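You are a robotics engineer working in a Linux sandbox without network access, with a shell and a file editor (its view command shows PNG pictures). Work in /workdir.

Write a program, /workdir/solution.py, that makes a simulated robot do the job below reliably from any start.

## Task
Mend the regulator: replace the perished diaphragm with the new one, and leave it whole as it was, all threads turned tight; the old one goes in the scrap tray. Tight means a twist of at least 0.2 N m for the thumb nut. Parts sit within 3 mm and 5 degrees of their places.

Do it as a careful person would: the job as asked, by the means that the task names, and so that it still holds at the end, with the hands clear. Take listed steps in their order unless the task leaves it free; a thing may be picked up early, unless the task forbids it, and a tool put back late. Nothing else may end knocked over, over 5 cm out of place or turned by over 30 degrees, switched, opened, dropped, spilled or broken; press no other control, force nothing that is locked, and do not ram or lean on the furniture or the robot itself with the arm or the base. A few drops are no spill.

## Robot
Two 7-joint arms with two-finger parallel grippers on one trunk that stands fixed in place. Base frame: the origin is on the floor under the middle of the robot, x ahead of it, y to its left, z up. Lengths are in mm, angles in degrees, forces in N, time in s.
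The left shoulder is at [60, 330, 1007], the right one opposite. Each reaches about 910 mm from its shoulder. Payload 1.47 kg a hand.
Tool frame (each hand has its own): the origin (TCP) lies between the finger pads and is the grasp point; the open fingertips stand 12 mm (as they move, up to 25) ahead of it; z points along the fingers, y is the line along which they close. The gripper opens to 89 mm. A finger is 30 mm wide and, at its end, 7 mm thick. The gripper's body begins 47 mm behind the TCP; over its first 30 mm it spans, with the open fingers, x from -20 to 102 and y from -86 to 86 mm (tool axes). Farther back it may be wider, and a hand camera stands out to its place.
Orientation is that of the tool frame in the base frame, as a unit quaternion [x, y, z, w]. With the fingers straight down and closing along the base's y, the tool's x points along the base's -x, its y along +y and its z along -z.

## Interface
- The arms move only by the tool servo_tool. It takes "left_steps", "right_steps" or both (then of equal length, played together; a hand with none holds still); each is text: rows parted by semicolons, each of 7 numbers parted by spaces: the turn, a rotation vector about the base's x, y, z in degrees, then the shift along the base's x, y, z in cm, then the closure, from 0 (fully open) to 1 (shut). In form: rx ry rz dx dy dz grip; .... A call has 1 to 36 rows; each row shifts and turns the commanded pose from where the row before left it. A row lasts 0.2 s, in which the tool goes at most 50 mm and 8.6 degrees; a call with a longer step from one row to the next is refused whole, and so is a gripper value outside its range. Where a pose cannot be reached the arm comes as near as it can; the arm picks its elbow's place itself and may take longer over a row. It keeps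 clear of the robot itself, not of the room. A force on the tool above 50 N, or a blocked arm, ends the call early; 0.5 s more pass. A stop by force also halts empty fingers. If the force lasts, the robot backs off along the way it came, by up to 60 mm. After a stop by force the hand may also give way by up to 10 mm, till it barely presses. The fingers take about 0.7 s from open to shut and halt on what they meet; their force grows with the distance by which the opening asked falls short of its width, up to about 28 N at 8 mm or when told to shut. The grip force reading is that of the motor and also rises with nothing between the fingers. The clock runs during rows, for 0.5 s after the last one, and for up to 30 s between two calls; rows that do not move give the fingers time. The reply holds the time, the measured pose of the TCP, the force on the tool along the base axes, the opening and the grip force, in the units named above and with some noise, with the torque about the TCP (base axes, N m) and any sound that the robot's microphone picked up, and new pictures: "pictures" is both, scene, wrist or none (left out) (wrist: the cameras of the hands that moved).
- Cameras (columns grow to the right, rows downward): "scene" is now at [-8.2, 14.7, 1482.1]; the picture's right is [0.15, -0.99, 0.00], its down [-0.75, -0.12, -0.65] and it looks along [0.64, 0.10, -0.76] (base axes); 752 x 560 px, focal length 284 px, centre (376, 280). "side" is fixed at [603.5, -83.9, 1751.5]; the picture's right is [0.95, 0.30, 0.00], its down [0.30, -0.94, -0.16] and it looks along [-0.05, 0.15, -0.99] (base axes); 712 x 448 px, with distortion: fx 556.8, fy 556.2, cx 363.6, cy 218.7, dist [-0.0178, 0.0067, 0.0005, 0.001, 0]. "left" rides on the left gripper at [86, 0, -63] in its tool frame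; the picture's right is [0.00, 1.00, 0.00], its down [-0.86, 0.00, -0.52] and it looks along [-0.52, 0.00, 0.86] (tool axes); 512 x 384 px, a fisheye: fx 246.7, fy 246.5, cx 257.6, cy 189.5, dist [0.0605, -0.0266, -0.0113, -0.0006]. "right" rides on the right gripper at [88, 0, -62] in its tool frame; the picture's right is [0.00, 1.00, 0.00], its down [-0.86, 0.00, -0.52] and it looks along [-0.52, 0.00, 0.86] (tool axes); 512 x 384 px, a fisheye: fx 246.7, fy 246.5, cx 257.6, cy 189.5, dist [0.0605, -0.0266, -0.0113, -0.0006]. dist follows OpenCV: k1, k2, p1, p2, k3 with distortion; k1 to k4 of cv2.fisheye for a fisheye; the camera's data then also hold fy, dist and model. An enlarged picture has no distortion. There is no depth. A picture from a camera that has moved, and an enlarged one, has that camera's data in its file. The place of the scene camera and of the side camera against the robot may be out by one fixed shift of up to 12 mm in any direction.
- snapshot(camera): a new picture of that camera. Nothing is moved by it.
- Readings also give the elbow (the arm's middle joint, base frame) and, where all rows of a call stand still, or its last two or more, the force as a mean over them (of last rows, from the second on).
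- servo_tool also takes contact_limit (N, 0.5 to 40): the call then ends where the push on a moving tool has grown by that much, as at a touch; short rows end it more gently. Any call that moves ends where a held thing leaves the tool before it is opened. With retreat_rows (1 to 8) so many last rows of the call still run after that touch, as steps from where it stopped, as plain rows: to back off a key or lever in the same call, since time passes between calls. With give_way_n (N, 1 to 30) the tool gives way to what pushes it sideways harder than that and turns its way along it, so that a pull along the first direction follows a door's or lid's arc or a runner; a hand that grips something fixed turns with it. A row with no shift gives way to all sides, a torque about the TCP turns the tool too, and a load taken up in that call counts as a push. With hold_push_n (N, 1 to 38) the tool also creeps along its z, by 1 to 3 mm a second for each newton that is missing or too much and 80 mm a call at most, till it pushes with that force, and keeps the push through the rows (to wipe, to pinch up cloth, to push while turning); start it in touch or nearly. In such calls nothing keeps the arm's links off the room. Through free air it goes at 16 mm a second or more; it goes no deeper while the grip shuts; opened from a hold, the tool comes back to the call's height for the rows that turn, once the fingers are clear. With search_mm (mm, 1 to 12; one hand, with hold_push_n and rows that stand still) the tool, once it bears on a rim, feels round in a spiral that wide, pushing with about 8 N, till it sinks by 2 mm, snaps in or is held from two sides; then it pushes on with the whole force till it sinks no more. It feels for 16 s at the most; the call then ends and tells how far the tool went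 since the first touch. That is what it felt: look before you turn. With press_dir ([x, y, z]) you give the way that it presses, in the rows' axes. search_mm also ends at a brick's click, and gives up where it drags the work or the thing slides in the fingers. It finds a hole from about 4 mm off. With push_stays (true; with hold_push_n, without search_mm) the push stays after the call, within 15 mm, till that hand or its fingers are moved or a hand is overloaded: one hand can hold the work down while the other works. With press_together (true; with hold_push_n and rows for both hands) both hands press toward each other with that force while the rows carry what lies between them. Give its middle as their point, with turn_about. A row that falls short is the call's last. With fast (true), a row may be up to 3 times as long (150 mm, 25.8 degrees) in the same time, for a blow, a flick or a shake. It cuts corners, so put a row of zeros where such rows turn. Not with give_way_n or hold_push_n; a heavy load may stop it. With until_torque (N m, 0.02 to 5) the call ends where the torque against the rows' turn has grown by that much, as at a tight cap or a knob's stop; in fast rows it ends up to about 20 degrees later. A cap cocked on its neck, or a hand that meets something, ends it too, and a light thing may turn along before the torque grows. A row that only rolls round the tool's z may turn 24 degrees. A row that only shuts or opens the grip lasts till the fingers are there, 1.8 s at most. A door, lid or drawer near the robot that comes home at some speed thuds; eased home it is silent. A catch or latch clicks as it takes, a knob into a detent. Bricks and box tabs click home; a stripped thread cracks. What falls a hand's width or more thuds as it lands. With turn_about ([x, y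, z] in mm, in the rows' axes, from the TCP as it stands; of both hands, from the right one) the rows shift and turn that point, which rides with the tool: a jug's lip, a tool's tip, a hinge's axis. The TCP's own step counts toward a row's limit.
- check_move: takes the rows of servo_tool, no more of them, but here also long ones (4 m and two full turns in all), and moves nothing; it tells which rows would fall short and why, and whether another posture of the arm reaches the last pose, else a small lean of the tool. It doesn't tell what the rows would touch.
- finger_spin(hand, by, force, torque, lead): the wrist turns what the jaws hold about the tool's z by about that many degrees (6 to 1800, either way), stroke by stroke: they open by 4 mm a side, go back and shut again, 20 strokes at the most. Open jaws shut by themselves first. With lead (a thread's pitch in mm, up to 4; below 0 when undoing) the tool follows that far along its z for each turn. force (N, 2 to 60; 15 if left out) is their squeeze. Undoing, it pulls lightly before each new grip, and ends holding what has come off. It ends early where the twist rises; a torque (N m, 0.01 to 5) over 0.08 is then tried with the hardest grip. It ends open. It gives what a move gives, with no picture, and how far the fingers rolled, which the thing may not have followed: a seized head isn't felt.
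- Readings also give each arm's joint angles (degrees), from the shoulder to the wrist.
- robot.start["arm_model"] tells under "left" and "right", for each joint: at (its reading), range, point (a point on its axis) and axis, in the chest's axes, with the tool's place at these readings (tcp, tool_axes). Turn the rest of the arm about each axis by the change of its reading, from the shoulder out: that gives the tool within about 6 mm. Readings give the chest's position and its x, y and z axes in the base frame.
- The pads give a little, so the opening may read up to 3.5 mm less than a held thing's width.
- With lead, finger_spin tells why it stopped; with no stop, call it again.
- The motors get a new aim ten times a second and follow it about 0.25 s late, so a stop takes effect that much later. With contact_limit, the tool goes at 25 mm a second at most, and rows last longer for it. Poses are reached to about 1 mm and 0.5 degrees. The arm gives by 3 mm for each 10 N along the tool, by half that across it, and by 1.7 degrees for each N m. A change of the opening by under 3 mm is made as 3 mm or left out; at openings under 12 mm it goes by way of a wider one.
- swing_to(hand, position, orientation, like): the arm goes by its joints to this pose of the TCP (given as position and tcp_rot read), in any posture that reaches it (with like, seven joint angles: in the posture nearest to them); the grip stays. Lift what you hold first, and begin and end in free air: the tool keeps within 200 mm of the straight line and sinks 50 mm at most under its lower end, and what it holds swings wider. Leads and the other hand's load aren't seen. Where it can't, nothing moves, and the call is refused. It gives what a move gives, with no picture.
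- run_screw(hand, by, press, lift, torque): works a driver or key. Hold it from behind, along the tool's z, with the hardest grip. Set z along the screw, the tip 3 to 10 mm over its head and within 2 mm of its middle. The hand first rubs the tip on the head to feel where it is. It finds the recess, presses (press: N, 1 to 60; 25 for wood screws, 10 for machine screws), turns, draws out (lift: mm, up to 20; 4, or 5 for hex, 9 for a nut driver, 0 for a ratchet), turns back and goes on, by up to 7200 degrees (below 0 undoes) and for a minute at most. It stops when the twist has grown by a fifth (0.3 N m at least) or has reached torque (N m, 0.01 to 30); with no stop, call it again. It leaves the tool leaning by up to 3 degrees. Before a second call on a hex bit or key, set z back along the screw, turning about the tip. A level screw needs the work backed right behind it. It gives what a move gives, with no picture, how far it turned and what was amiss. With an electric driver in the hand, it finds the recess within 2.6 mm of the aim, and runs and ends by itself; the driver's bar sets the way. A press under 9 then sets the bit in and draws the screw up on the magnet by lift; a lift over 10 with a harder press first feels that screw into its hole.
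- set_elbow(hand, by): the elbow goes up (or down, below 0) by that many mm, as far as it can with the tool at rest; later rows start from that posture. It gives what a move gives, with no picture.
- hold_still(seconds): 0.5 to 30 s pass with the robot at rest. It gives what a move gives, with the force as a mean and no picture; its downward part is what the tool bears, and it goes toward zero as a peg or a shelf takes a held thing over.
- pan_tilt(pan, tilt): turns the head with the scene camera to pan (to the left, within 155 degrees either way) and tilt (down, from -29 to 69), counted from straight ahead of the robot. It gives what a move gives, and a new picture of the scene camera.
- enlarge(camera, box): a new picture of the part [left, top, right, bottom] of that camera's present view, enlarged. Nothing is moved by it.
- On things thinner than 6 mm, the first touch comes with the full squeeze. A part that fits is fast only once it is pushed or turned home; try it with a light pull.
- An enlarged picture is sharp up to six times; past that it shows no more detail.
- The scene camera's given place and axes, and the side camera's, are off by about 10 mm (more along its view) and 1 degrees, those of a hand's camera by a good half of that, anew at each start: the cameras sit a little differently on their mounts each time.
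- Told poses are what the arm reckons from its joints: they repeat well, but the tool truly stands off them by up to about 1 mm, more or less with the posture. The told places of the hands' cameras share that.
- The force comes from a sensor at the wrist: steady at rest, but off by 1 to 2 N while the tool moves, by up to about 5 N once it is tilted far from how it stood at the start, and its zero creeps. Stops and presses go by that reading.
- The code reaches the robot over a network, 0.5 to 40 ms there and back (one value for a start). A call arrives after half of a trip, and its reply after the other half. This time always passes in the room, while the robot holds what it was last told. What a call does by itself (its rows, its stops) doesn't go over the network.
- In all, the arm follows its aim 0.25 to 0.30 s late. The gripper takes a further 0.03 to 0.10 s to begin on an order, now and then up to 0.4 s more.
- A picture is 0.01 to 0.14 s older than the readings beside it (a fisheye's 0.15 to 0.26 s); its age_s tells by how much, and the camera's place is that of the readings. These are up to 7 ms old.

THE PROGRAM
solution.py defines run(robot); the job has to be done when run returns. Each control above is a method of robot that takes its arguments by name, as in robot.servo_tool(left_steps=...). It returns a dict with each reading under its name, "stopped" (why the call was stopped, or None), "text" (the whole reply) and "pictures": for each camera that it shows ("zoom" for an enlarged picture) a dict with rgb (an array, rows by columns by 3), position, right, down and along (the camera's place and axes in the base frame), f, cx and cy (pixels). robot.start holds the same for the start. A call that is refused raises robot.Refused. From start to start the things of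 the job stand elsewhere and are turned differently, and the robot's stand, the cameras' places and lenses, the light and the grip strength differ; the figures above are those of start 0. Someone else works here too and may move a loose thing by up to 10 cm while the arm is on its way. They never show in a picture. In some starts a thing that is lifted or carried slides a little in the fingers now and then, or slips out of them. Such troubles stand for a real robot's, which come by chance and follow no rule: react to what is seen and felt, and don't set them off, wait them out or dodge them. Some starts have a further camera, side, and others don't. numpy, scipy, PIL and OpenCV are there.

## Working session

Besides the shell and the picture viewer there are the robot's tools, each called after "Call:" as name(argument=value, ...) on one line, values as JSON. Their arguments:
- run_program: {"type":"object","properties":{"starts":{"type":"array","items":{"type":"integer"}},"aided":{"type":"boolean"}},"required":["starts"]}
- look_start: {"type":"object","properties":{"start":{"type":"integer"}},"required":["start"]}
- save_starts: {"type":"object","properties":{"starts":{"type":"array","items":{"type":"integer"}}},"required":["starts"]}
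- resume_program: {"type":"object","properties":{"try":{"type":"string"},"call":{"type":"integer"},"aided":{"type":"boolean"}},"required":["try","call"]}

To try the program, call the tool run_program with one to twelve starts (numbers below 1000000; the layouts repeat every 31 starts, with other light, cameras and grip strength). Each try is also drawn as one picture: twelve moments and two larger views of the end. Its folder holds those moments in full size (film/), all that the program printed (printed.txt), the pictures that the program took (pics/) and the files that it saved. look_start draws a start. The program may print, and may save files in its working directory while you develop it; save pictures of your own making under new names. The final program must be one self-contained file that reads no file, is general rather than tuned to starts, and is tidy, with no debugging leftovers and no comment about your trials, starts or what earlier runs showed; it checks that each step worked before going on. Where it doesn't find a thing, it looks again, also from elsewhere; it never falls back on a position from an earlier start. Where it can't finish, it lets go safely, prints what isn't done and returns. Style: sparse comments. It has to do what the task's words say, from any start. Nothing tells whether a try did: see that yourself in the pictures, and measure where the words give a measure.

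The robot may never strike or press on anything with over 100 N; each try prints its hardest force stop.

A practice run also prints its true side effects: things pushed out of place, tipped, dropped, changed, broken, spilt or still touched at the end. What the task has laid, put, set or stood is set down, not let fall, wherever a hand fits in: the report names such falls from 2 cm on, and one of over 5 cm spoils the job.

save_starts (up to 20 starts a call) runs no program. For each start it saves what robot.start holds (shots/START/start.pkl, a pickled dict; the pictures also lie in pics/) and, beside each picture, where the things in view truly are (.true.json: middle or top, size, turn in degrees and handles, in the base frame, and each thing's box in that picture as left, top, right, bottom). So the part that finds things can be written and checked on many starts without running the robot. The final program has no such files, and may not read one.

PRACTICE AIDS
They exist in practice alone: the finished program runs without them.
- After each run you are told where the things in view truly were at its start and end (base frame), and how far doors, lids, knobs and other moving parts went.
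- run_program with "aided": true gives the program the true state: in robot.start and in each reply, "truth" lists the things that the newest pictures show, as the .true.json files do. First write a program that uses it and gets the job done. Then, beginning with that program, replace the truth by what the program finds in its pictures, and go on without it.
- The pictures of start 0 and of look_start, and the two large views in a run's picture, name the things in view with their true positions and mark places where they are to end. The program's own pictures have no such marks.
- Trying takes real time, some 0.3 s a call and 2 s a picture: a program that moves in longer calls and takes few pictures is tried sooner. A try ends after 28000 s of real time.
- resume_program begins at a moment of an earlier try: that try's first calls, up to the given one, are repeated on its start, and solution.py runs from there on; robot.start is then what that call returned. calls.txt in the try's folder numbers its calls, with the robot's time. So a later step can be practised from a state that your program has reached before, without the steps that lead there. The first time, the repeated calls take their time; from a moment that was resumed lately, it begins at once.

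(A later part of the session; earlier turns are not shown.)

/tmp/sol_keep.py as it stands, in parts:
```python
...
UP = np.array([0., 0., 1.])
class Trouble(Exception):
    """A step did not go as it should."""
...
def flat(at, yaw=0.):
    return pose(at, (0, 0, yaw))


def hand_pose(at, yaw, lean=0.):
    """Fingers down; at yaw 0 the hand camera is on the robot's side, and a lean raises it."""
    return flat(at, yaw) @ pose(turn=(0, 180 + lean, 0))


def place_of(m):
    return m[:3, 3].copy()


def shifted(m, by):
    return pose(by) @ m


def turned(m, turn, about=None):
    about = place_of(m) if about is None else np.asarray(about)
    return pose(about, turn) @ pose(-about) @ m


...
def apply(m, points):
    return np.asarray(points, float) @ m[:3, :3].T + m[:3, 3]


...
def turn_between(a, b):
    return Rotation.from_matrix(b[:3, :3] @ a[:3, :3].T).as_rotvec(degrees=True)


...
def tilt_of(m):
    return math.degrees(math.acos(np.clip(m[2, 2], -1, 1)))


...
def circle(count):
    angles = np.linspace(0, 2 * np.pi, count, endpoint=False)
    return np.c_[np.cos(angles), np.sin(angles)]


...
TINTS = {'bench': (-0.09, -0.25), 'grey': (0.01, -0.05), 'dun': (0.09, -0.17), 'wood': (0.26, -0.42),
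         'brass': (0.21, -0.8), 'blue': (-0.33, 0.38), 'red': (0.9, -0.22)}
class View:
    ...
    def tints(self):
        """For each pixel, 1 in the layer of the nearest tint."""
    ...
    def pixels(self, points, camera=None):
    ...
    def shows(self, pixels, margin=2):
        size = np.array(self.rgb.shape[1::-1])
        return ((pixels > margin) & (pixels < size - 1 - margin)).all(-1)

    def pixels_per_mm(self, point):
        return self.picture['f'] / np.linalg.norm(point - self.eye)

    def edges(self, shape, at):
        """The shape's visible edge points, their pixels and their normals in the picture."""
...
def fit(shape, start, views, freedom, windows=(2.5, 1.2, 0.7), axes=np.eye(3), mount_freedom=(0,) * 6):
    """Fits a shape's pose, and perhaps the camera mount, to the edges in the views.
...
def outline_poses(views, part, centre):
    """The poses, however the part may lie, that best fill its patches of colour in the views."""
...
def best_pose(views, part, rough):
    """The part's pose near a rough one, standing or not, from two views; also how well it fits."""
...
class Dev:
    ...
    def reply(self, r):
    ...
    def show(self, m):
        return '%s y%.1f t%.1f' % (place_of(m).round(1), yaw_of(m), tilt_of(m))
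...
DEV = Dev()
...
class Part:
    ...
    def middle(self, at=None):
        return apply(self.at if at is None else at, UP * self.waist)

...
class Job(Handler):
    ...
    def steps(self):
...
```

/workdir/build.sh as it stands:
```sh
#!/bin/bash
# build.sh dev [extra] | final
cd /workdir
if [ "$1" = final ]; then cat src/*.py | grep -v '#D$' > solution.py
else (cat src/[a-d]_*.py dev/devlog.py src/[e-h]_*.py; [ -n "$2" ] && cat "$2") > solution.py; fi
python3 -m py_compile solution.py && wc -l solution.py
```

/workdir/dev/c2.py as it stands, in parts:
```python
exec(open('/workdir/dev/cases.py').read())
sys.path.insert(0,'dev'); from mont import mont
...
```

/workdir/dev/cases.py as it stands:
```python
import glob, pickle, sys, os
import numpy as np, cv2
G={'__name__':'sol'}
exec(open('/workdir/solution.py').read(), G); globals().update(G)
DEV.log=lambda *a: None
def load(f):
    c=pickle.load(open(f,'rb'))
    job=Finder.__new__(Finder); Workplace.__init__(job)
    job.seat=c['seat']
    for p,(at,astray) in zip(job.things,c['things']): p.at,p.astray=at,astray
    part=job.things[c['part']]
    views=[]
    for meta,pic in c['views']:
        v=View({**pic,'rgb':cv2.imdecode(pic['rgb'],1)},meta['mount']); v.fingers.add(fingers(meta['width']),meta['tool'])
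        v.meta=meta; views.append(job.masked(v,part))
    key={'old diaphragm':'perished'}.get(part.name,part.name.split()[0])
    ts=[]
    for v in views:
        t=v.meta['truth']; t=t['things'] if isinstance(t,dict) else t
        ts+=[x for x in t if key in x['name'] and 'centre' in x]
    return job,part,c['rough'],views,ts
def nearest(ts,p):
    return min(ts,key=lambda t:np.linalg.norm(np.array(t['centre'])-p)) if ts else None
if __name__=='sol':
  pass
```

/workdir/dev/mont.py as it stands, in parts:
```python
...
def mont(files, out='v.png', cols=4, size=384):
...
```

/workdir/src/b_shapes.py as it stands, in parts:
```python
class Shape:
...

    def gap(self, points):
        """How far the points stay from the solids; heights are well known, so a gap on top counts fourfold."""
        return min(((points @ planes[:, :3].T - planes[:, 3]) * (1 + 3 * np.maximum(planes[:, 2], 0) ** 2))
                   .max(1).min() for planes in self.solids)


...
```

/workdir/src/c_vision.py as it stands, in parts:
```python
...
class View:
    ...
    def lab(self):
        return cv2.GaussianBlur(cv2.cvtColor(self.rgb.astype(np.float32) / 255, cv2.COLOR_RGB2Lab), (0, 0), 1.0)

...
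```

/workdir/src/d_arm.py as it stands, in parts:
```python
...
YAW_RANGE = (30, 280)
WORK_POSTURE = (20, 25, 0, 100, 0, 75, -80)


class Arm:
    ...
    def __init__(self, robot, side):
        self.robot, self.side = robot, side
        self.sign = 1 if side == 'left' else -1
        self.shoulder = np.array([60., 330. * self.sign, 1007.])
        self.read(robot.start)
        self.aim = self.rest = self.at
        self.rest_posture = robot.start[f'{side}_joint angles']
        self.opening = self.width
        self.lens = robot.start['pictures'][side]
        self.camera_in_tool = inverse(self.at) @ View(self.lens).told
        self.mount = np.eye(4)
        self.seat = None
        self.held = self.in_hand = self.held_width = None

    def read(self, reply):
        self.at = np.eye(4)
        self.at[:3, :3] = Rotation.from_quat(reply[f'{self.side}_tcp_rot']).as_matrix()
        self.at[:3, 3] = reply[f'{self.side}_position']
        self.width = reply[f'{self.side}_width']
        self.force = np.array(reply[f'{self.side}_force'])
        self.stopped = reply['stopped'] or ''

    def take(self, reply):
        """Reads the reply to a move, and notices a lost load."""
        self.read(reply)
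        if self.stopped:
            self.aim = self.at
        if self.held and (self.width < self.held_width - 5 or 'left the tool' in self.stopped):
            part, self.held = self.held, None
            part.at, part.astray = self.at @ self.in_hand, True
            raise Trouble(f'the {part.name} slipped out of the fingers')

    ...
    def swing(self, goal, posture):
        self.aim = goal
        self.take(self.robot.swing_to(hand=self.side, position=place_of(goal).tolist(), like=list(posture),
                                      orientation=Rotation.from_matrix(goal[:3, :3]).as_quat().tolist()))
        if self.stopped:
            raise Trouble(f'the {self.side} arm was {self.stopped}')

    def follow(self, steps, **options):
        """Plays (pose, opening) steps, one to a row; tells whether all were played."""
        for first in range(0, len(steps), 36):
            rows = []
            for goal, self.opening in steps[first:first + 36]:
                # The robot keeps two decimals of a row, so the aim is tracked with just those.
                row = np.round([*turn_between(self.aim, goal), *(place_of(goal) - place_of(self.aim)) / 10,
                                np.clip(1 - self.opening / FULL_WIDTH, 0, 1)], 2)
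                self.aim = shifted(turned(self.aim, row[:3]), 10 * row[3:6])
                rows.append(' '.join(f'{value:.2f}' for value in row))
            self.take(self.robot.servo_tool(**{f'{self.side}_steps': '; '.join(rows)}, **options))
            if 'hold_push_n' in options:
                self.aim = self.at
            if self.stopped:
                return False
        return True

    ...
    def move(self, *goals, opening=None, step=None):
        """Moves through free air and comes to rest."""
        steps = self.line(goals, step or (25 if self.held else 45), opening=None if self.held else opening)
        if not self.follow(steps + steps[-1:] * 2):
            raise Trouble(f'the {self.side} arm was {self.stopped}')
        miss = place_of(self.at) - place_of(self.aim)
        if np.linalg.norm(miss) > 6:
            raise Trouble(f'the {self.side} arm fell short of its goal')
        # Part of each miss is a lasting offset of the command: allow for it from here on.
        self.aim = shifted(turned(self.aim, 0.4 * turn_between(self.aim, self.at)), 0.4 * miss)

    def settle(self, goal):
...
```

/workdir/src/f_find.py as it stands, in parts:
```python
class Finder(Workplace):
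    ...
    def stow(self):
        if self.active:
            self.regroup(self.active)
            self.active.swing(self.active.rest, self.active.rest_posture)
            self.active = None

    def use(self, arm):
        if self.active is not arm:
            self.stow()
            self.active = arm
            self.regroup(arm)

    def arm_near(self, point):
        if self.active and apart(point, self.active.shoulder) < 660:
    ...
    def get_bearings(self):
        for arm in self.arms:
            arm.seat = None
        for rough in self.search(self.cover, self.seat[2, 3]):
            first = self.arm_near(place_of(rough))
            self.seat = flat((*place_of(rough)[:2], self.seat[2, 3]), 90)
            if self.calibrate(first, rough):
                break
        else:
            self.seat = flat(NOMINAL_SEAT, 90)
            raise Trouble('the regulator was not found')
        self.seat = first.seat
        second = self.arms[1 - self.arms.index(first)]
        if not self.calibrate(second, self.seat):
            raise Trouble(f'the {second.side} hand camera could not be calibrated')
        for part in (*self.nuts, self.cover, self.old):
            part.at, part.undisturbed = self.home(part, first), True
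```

View /workdir/runs/018_start15/film.png

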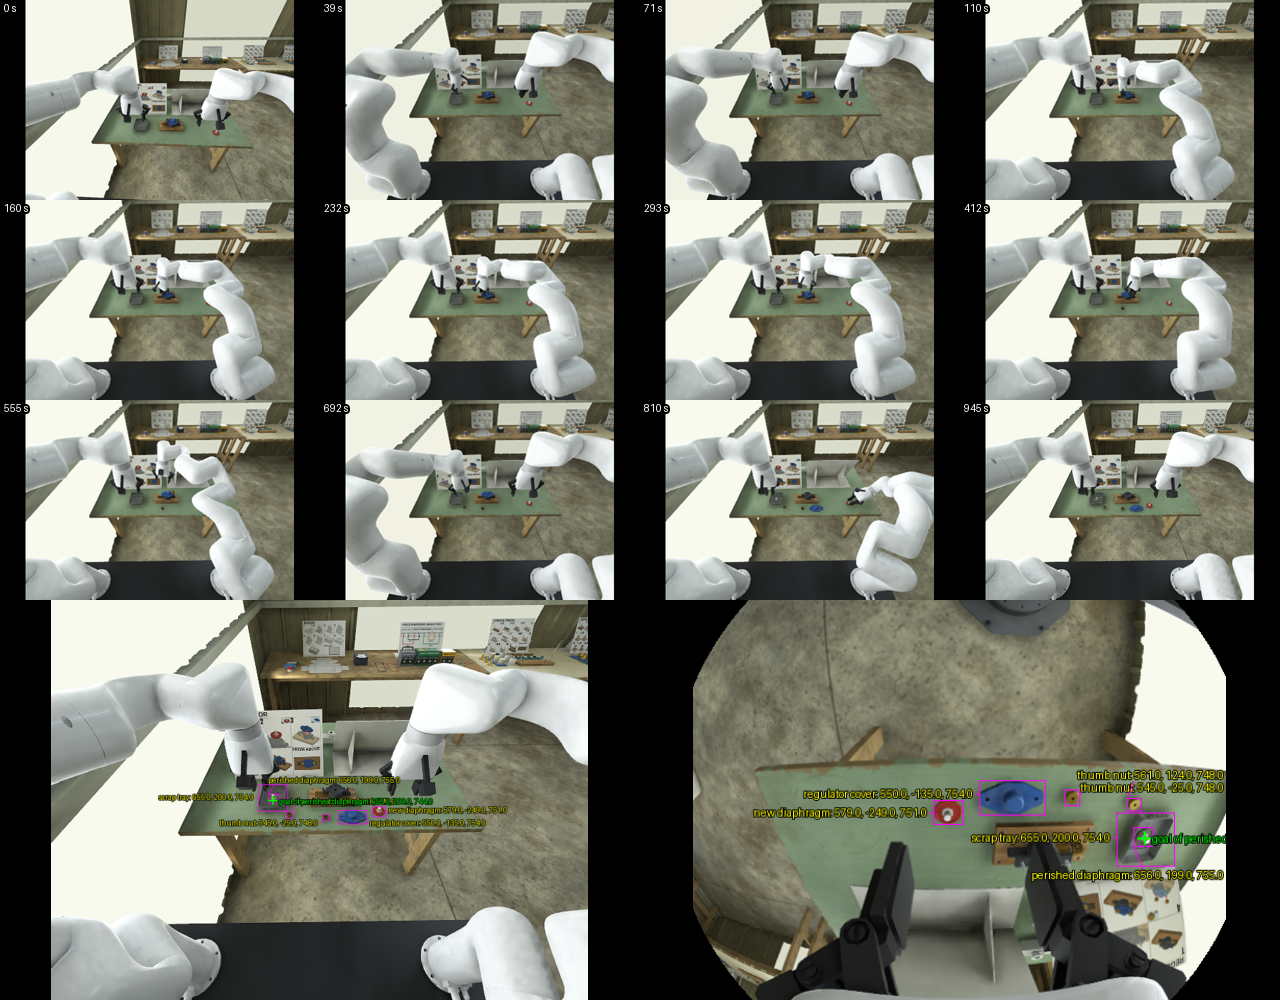

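```bash
cd /workdir; python3 - <<'EOF'
def sub(p, old, new):
    s=open(p).read(); assert s.count(old)==1, (p, old, s.count(old)); open(p,'w').write(s.replace(old,new))
sub('src/d_arm.py', "WORK_POSTURE = (20, 25, 0, 100, 0, 75, -80)\n", "WORK_POSTURE = (20, 25, 0, 100, 0, 75, -80)\nREST_POSTURE = (5, -15, 0, 120, 0, 85, -140)\n")
sub('src/d_arm.py', """        self.aim = self.rest = self.at
        self.rest_posture = robot.start[f'{side}_joint angles']
""", """        self.aim = self.at
""")
sub('src/d_arm.py', """        self.stopped = reply['stopped'] or ''
""", """        self.stopped = reply['stopped'] or ''
        self.fell_short = 'out of reach' in reply['text']
""")
sub('src/d_arm.py', """        if self.stopped:
            self.aim = self.at
        if self.held""", """        if self.stopped or self.fell_short:
            self.aim = self.at
        if self.held""")
sub('src/d_arm.py', """            if self.stopped:
                return False
        return True""", """            if self.stopped or self.fell_short:
                return False
        return True""")
sub('src/d_arm.py', """        if not self.follow(steps + steps[-1:] * 2):
            raise Trouble(f'the {self.side} arm was {self.stopped}')
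        miss = place_of(self.at) - place_of(self.aim)
        if np.linalg.norm(miss) > 6:
            raise Trouble(f'the {self.side} arm fell short of its goal')
        # Part of each miss is a lasting offset of the command: allow for it from here on.
        self.aim = shifted(turned(self.aim, 0.4 * turn_between(self.aim, self.at)), 0.4 * miss)
""", """        self.follow(steps + steps[-1:] * 2)
        if self.stopped or np.linalg.norm(place_of(self.at) - place_of(goals[-1])) > 6:
            self.aim = self.at
            raise Trouble(f'the {self.side} arm did not get to its goal')
        # Part of each miss is a lasting offset of the command: allow for it from here on.
        miss = place_of(self.at) - place_of(self.aim)
        self.aim = shifted(turned(self.aim, 0.4 * turn_between(self.aim, self.at)), 0.4 * miss)
""")
sub('src/d_arm.py', """    def follow(self""", """    def rest(self):
        self.swing(hand_pose((350, 320 * self.sign, 1100), 30 * self.sign), REST_POSTURE)

    def follow(self""")
sub('src/f_find.py', "self.active.swing(self.active.rest, self.active.rest_posture)", "self.active.rest()")
sub('src/f_find.py', """        for arm in self.arms:
            arm.seat = None
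""", """        self.stow()
        for arm in self.arms:
            arm.seat = None
            arm.rest()
""")
sub('src/b_shapes.py', '''    def gap(self, points):
        """How far the points stay from the solids; heights are well known, so a gap on top counts fourfold."""
        return min(((points @ planes[:, :3].T - planes[:, 3]) * (1 + 3 * np.maximum(planes[:, 2], 0) ** 2))
                   .max(1).min() for planes in self.solids)
''', '''    def gaps(self, points):
        """How far each point stays from the solids; heights are well known, so a gap on top counts fourfold."""
        return np.min([((points @ planes[:, :3].T - planes[:, 3]) * (1 + 3 * np.maximum(planes[:, 2], 0) ** 2)).max(1)
                       for planes in self.solids], 0)

    def gap(self, points):
        return self.gaps(points).min()
''')
EOF
./build.sh dev
cat > dev/c3.py <<'EOF'
exec(open('/workdir/dev/cases.py').read())
import time
rng=np.random.default_rng(0)
def hyp(views, part, rough):
    out=[]
    DEV.log=lambda *a: out.append(a)
    at,s=best_pose(views,part,rough)
    return at,s,out
files=sorted(glob.glob('runs/%s*/case_*'%sys.argv[1]))
for f in files:
    job,part,rough,views,ts=load(f)
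    if sys.argv[2] not in part.name: continue
    vis=[t for t in ts if all(v.shows(v.pixels(np.array(t['centre'])),70) for v in views)]
    t=nearest(vis,part.middle(rough))
    if t is None and len(sys.argv)<4: continue
    if t is not None and 'nut' in part.name:
        rough=flat(np.array(t['centre'])-UP*part.height/2+rng.normal(0,1,3)*[5,5,3])
    t0=time.time(); at,s,out=hyp(views,part,rough)
    c=apply(at,UP*part.height/2)
    print(f[5:].replace('start','').replace('case_','')[:-4],'%.2f t%.0f'%(s,tilt_of(at)),t and ('true',t['tilt'],t['centre'],(c-t['centre']).round(1)),out[0][1], '%.1fs'%(time.time()-t0))
EOF
python3 dev/c3.py 018 nut 2>&1 | sed 's/np.float32//g; s/np.float64//g; s/array//' | cut -c1-220
```

```text
1494 solution.py
018_10/116 0.90 t1 ('true', 0, [655.0, 24.0, 822.0], ([0.3, 1.1, 0.3])) [(1, 0.9), (144, 0.24), (173, 0.25), (43, 0.28), (5, 0.49), (136, 0.25), (130, 0.23)] 1.5s
018_10/150 0.95 t0 ('true', 0, [655.0, 24.0, 822.0], ([0.3, 1.1, 0.8])) [(0, 0.95), (133, 0.35), (102, 0.41), (131, 0.4), (69, 0.34), (96, 0.39), (129, 0.25)] 1.1s
018_10/199 0.94 t0 ('true', 0, [655.0, 23.0, 822.0], ([0.4, 1.3, 0.7])) [(0, 0.94), (151, 0.24), (24, 0.25), (150, 0.24), (20, 0.44), (124, 0.23), (174, 0.22)] 1.4s
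018_10/229 0.93 t0 ('true', 0, [655.0, 23.0, 822.0], ([0.4, 1.2, 0.7])) [(0, 0.93), (150, 0.27), (0, 0.9), (121, 0.25), (147, 0.29), (0, 0.93), (151, 0.25)] 1.2s
018_10/269 0.56 t5 ('true', 0, [655.0, 23.0, 822.0], ([-3.7,  3. , -4. ])) [(5, 0.56), (28, 0.29), (166, 0.25), (148, 0.24), (7, 0.44), (33, 0.29), (33, 0.45)] 1.4s
018_10/295 0.88 t0 ('true', 0, [655.0, 23.0, 822.0], ([0.5, 1.2, 0.6])) [(0, 0.88), (141, 0.28), (163, 0.22), (7, 0.45), (27, 0.43), (150, 0.21), (132, 0.21)] 1.0s
018_10/317 0.93 t0 ('true', 0, [655.0, 23.0, 822.0], ([0.3, 1.3, 0.9])) [(0, 0.93), (23, 0.26), (152, 0.25), (125, 0.3), (176, 0.29), (19, 0.5), (13, 0.32)] 1.2s
018_10/347 0.94 t0 ('true', 0, [655.0, 23.0, 822.0], ([0. , 1.1, 0.6])) [(0, 0.94), (150, 0.26), (0, 0.93), (122, 0.26), (175, 0.27), (1, 0.94), (28, 0.36)] 0.9s
018_10/388 0.91 t1 ('true', 0, [551.0, 5.0, 748.0], ([0.8, 1. , 1.2])) [(1, 0.91), (147, 0.22), (174, 0.27), (121, 0.2), (2, 0.91), (62, 0.33), (1, 0.9)] 1.2s
018_10/437 0.90 t1 ('true', 0, [711.0, -160.0, 748.0], ([0.8, 0.2, 0.3])) [(1, 0.9), (1, 0.9), (172, 0.25), (124, 0.23), (160, 0.22), (4, 0.81), (147, 0.23)] 1.0s
018_15/112 0.90 t0 ('true', 0, [655.0, -27.0, 822.0], ([-1.5,  0.9, -0.1])) [(0, 0.9), (150, 0.27), (146, 0.22), (126, 0.27), (5, 0.76), (84, 0.37), (31, 0.29)] 0.9s
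018_15/207 0.00 t1 ('true', 0, [545.0, -25.0, 748.0], ([-1.1,  0.5, -0.2])) [(1, (0.0))] 0.5s
018_15/238 0.00 t2 ('true', 0, [545.0, -25.0, 748.0], ([-1.7,  0.9, -0.7])) [(2, (0.0))] 0.5s
018_15/244 0.81 t1 ('true', 0, [655.0, -114.0, 822.0], ([-0.9,  0.2, -0.2])) [(0, 0.47), (151, 0.28), (147, 0.24), (68, 0.35), (1, 0.81), (9, 0.51), (75, 0.28)] 1.0s
018_15/277 0.88 t1 ('true', 0, [561.0, 124.0, 748.0], ([ 0.5,  0.1, -0.2])) [(0, 0.87), (148, 0.24), (64, 0.34), (148, 0.24), (1, 0.87), (1, 0.88), (118, 0.25)] 0.9s
018_2/101 0.58 t144 ('true', 90, [629.0, -98.0, 820.0], ([-4. , -0.8,  1.2])) [(0, (0.0)), (69, 0.38), (144, 0.58), (105, 0.52), (35, 0.37), (74, 0.36), (29, 0.35)] 0.9s
018_2/121 0.90 t2 ('true', 0, [550.0, -88.0, 748.0], ([-0.5,  1.1, -0.6])) [(2, 0.9), (161, 0.29), (3, 0.89), (2, 0.9), (123, 0.19), (149, 0.21), (146, 0.22)] 1.0s
018_2/195 0.00 t2 ('true', 0, [550.0, -88.0, 748.0], ([ 0.2,  1. , -0.3])) [(2, (0.0))] 0.5s
018_2/232 0.87 t0 ('true', 0, [655.0, -164.0, 822.0], ([-0.3,  0.5, -0.5])) [(1, 0.78), (151, 0.26), (68, 0.36), (0, 0.87), (150, 0.25), (78, 0.37), (147, 0.25)] 1.2s
018_2/245 0.86 t1 ('true', 0, [655.0, -164.0, 822.0], ([-0.4,  0.5, -0.7])) [(1, 0.86), (130, 0.39), (102, 0.39), (134, 0.28), (30, 0.28), (129, 0.3), (59, 0.37)] 1.1s
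018_2/249 0.91 t1 ('true', 0, [655.0, -164.0, 822.0], ([-0.1,  0.3, -0.5])) [(4, 0.51), (144, 0.25), (154, 0.24), (4, 0.76), (139, 0.24), (1, 0.91), (142, 0.22)] 1.0s
018_2/263 0.00 t2 ('true', 0, [550.0, -88.0, 748.0], ([-0.5,  0.9, -0.5])) [(2, (0.0))] 0.5s
018_2/298 0.00 t2 ('true', 0, [550.0, -88.0, 748.0], ([ 0.2,  0.8, -1.1])) [(2, (0.0))] 0.5s
018_2/323 0.83 t0 ('true', 0, [655.0, -164.0, 822.0], ([-0.2,  0.3, -0.6])) [(0, 0.83), (9, 0.47), (151, 0.25), (145, 0.24), (67, 0.36), (144, 0.25), (2, 0.78)] 0.9s
018_2/341 0.00 t2 ('true', 0, [550.0, -88.0, 748.0], ([-0.4,  1.1, -0.6])) [(2, (0.0))] 0.5s
018_2/380 0.00 t2 ('true', 0, [550.0, -88.0, 748.0], ([ 0.3,  1. , -0.6])) [(2, (0.0))] 0.5s
018_2/418 0.00 t2 ('true', 0, [550.0, -88.0, 748.0], ([ 0.1,  1. , -1. ])) [(2, (0.0))] 0.5s
018_6/112 0.78 t1 ('true', 0, [655.0, 74.0, 822.0], ([ 0.8, -0.4, -0.1])) [(1, 0.78), (172, 0.28), (146, 0.21), (9, 0.3), (38, 0.27), (146, 0.25), (132, 0.18)] 1.0s
018_6/179 0.96 t47 ('true', 48, [545.0, 114.0, 750.0], ([ 0.9, -0.9, -0.3])) [(5, 0.43), (47, 0.96), (28, 0.36), (167, 0.22), (107, 0.24), (144, 0.31), (47, 0.96)] 0.9s
018_6/196 0.94 t2 ('true', 0, [540.0, 111.0, 748.0], ([ 0.1, -0.4, -0.1])) [(1, 0.94), (148, 0.22), (146, 0.22), (2, 0.94), (64, 0.34), (2, 0.92), (126, 0.25)] 0.9s
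018_6/249 0.85 t4 ('true', 0, [754.0, -89.0, 748.0], ([ 0.5, -0.4, -0.6])) [(4, 0.85), (180, 0.27), (133, 0.19), (6, 0.83), (38, 0.32), (120, 0.24), (144, 0.24)] 1.0s
```

```bash
cd /workdir; cat > dev/c4.py <<'EOF'
exec(open('/workdir/dev/cases.py').read())
sys.path.insert(0,'dev'); from mont import mont
def draw(v,part,at,size=60):
    im=v.rgb[...,::-1].copy(); k=3
    c=v.pixels(part.middle(at)); h=int(size/2*v.pixels_per_mm(part.middle(at)))
    im=cv2.resize(im,None,fx=k,fy=k,interpolation=cv2.INTER_CUBIC)
    _,px,_=v.edges(part.all_round,at)
    for p in px: cv2.circle(im,tuple(((p+.5)*k).astype(int)),3,(0,0,255),-1)
    x,y=(c*k).astype(int); h*=k
    return im[max(y-h,0):y+h,max(x-h,0):x+h]
if len(sys.argv)>1:
  ims=[]
  for n in sys.argv[1:]:
    job,part,rough,views,ts=load(glob.glob('runs/'+n.replace(':','/case_')+'.pkl')[0])
    vis=[t for t in ts if all(v.shows(v.pixels(np.array(t['centre'])),70) for v in views)]
    t=nearest(vis,part.middle(rough)); print(t)
    rough=flat(np.array(t['centre'])-UP*part.height/2)
    for g in outline_poses(views,part,part.middle(rough))[:3]:
        at,s=fit(part.all_round,g,views,(4,4,4,10,10,0),(4,2.5,1.2,.7),g[:3,:3],(1.5,0,0,0,0,0))
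        print(DEV.show(g),DEV.show(at),s)
        ims+=[draw(v,part,m,part.radius*3.5) for m in (g,at) for v in views]
  mont(ims,cols=4,size=330)
EOF
python3 dev/c4.py 018_start2:101
```

```text
{'name': 'thumb nut', 'centre': [629.0, -98.0, 820.0], 'size': [26.0, 25.0, 16.0], 'yaw': -169.0, 'tilt': 90, 'foot_top_z': [804.0, 837.0]}
[634.4 -95.9 818.3] y171.4 t60.0 [635.3 -99.3 820. ] y172.7 t69.0 0.3942857142857143
[ 623.  -101.5  829.2] y-116.5 t135.0 [ 621.9 -102.4  828. ] y-117.2 t141.9 0.5714285714285714
[ 619.5 -101.7  824. ] y-135.0 t105.0 [ 619.8 -102.   824.1] y-135.3 t102.4 0.5135135135135135
```

View /workdir/v.png

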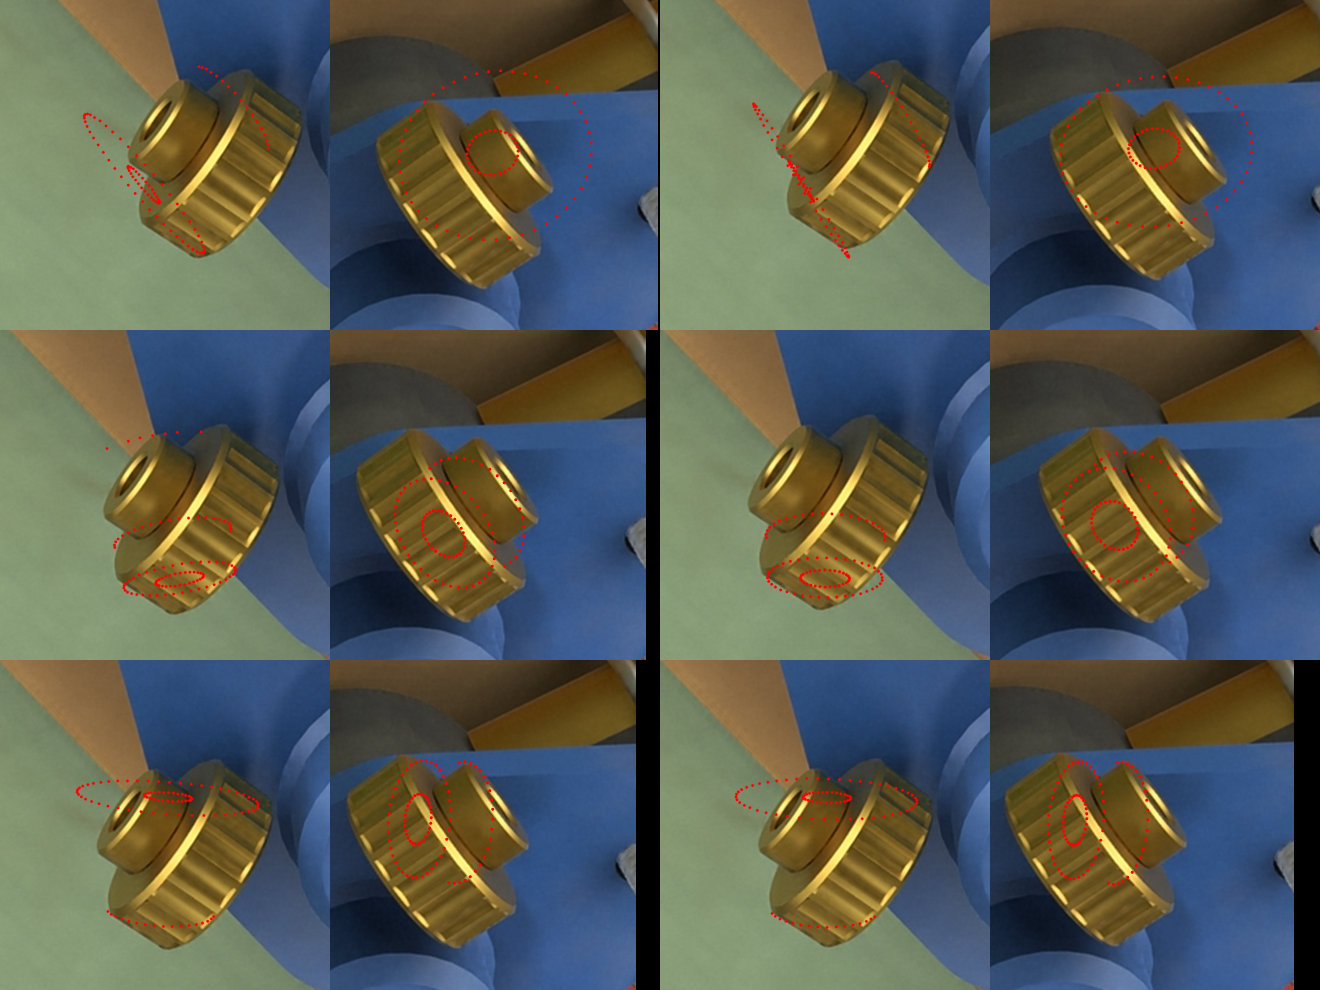

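```bash
cd /workdir; cat > dev/c5.py <<'EOF'
exec(open('/workdir/dev/cases.py').read())
sys.path.insert(0,'dev'); from mont import mont
ims=[]
C=np.array([(80,160,80),(200,200,200),(120,140,160),(40,80,130),(0,230,255),(255,80,0),(0,0,255)])
for n in sys.argv[1:]:
    job,part,rough,views,ts=load(glob.glob('runs/'+n.replace(':','/case_')+'.pkl')[0])
    for v in views:
        ims+=[v.rgb[...,::-1].copy(), sum(v.tints[k][...,None]*c for k,c in zip(TINTS,C)).astype(np.uint8)]
mont(ims,cols=4,size=320)
EOF
python3 dev/c5.py 018_start2:101 018_start10:150 018_start6:179 018_start15:244
```

```text
(no output)
```

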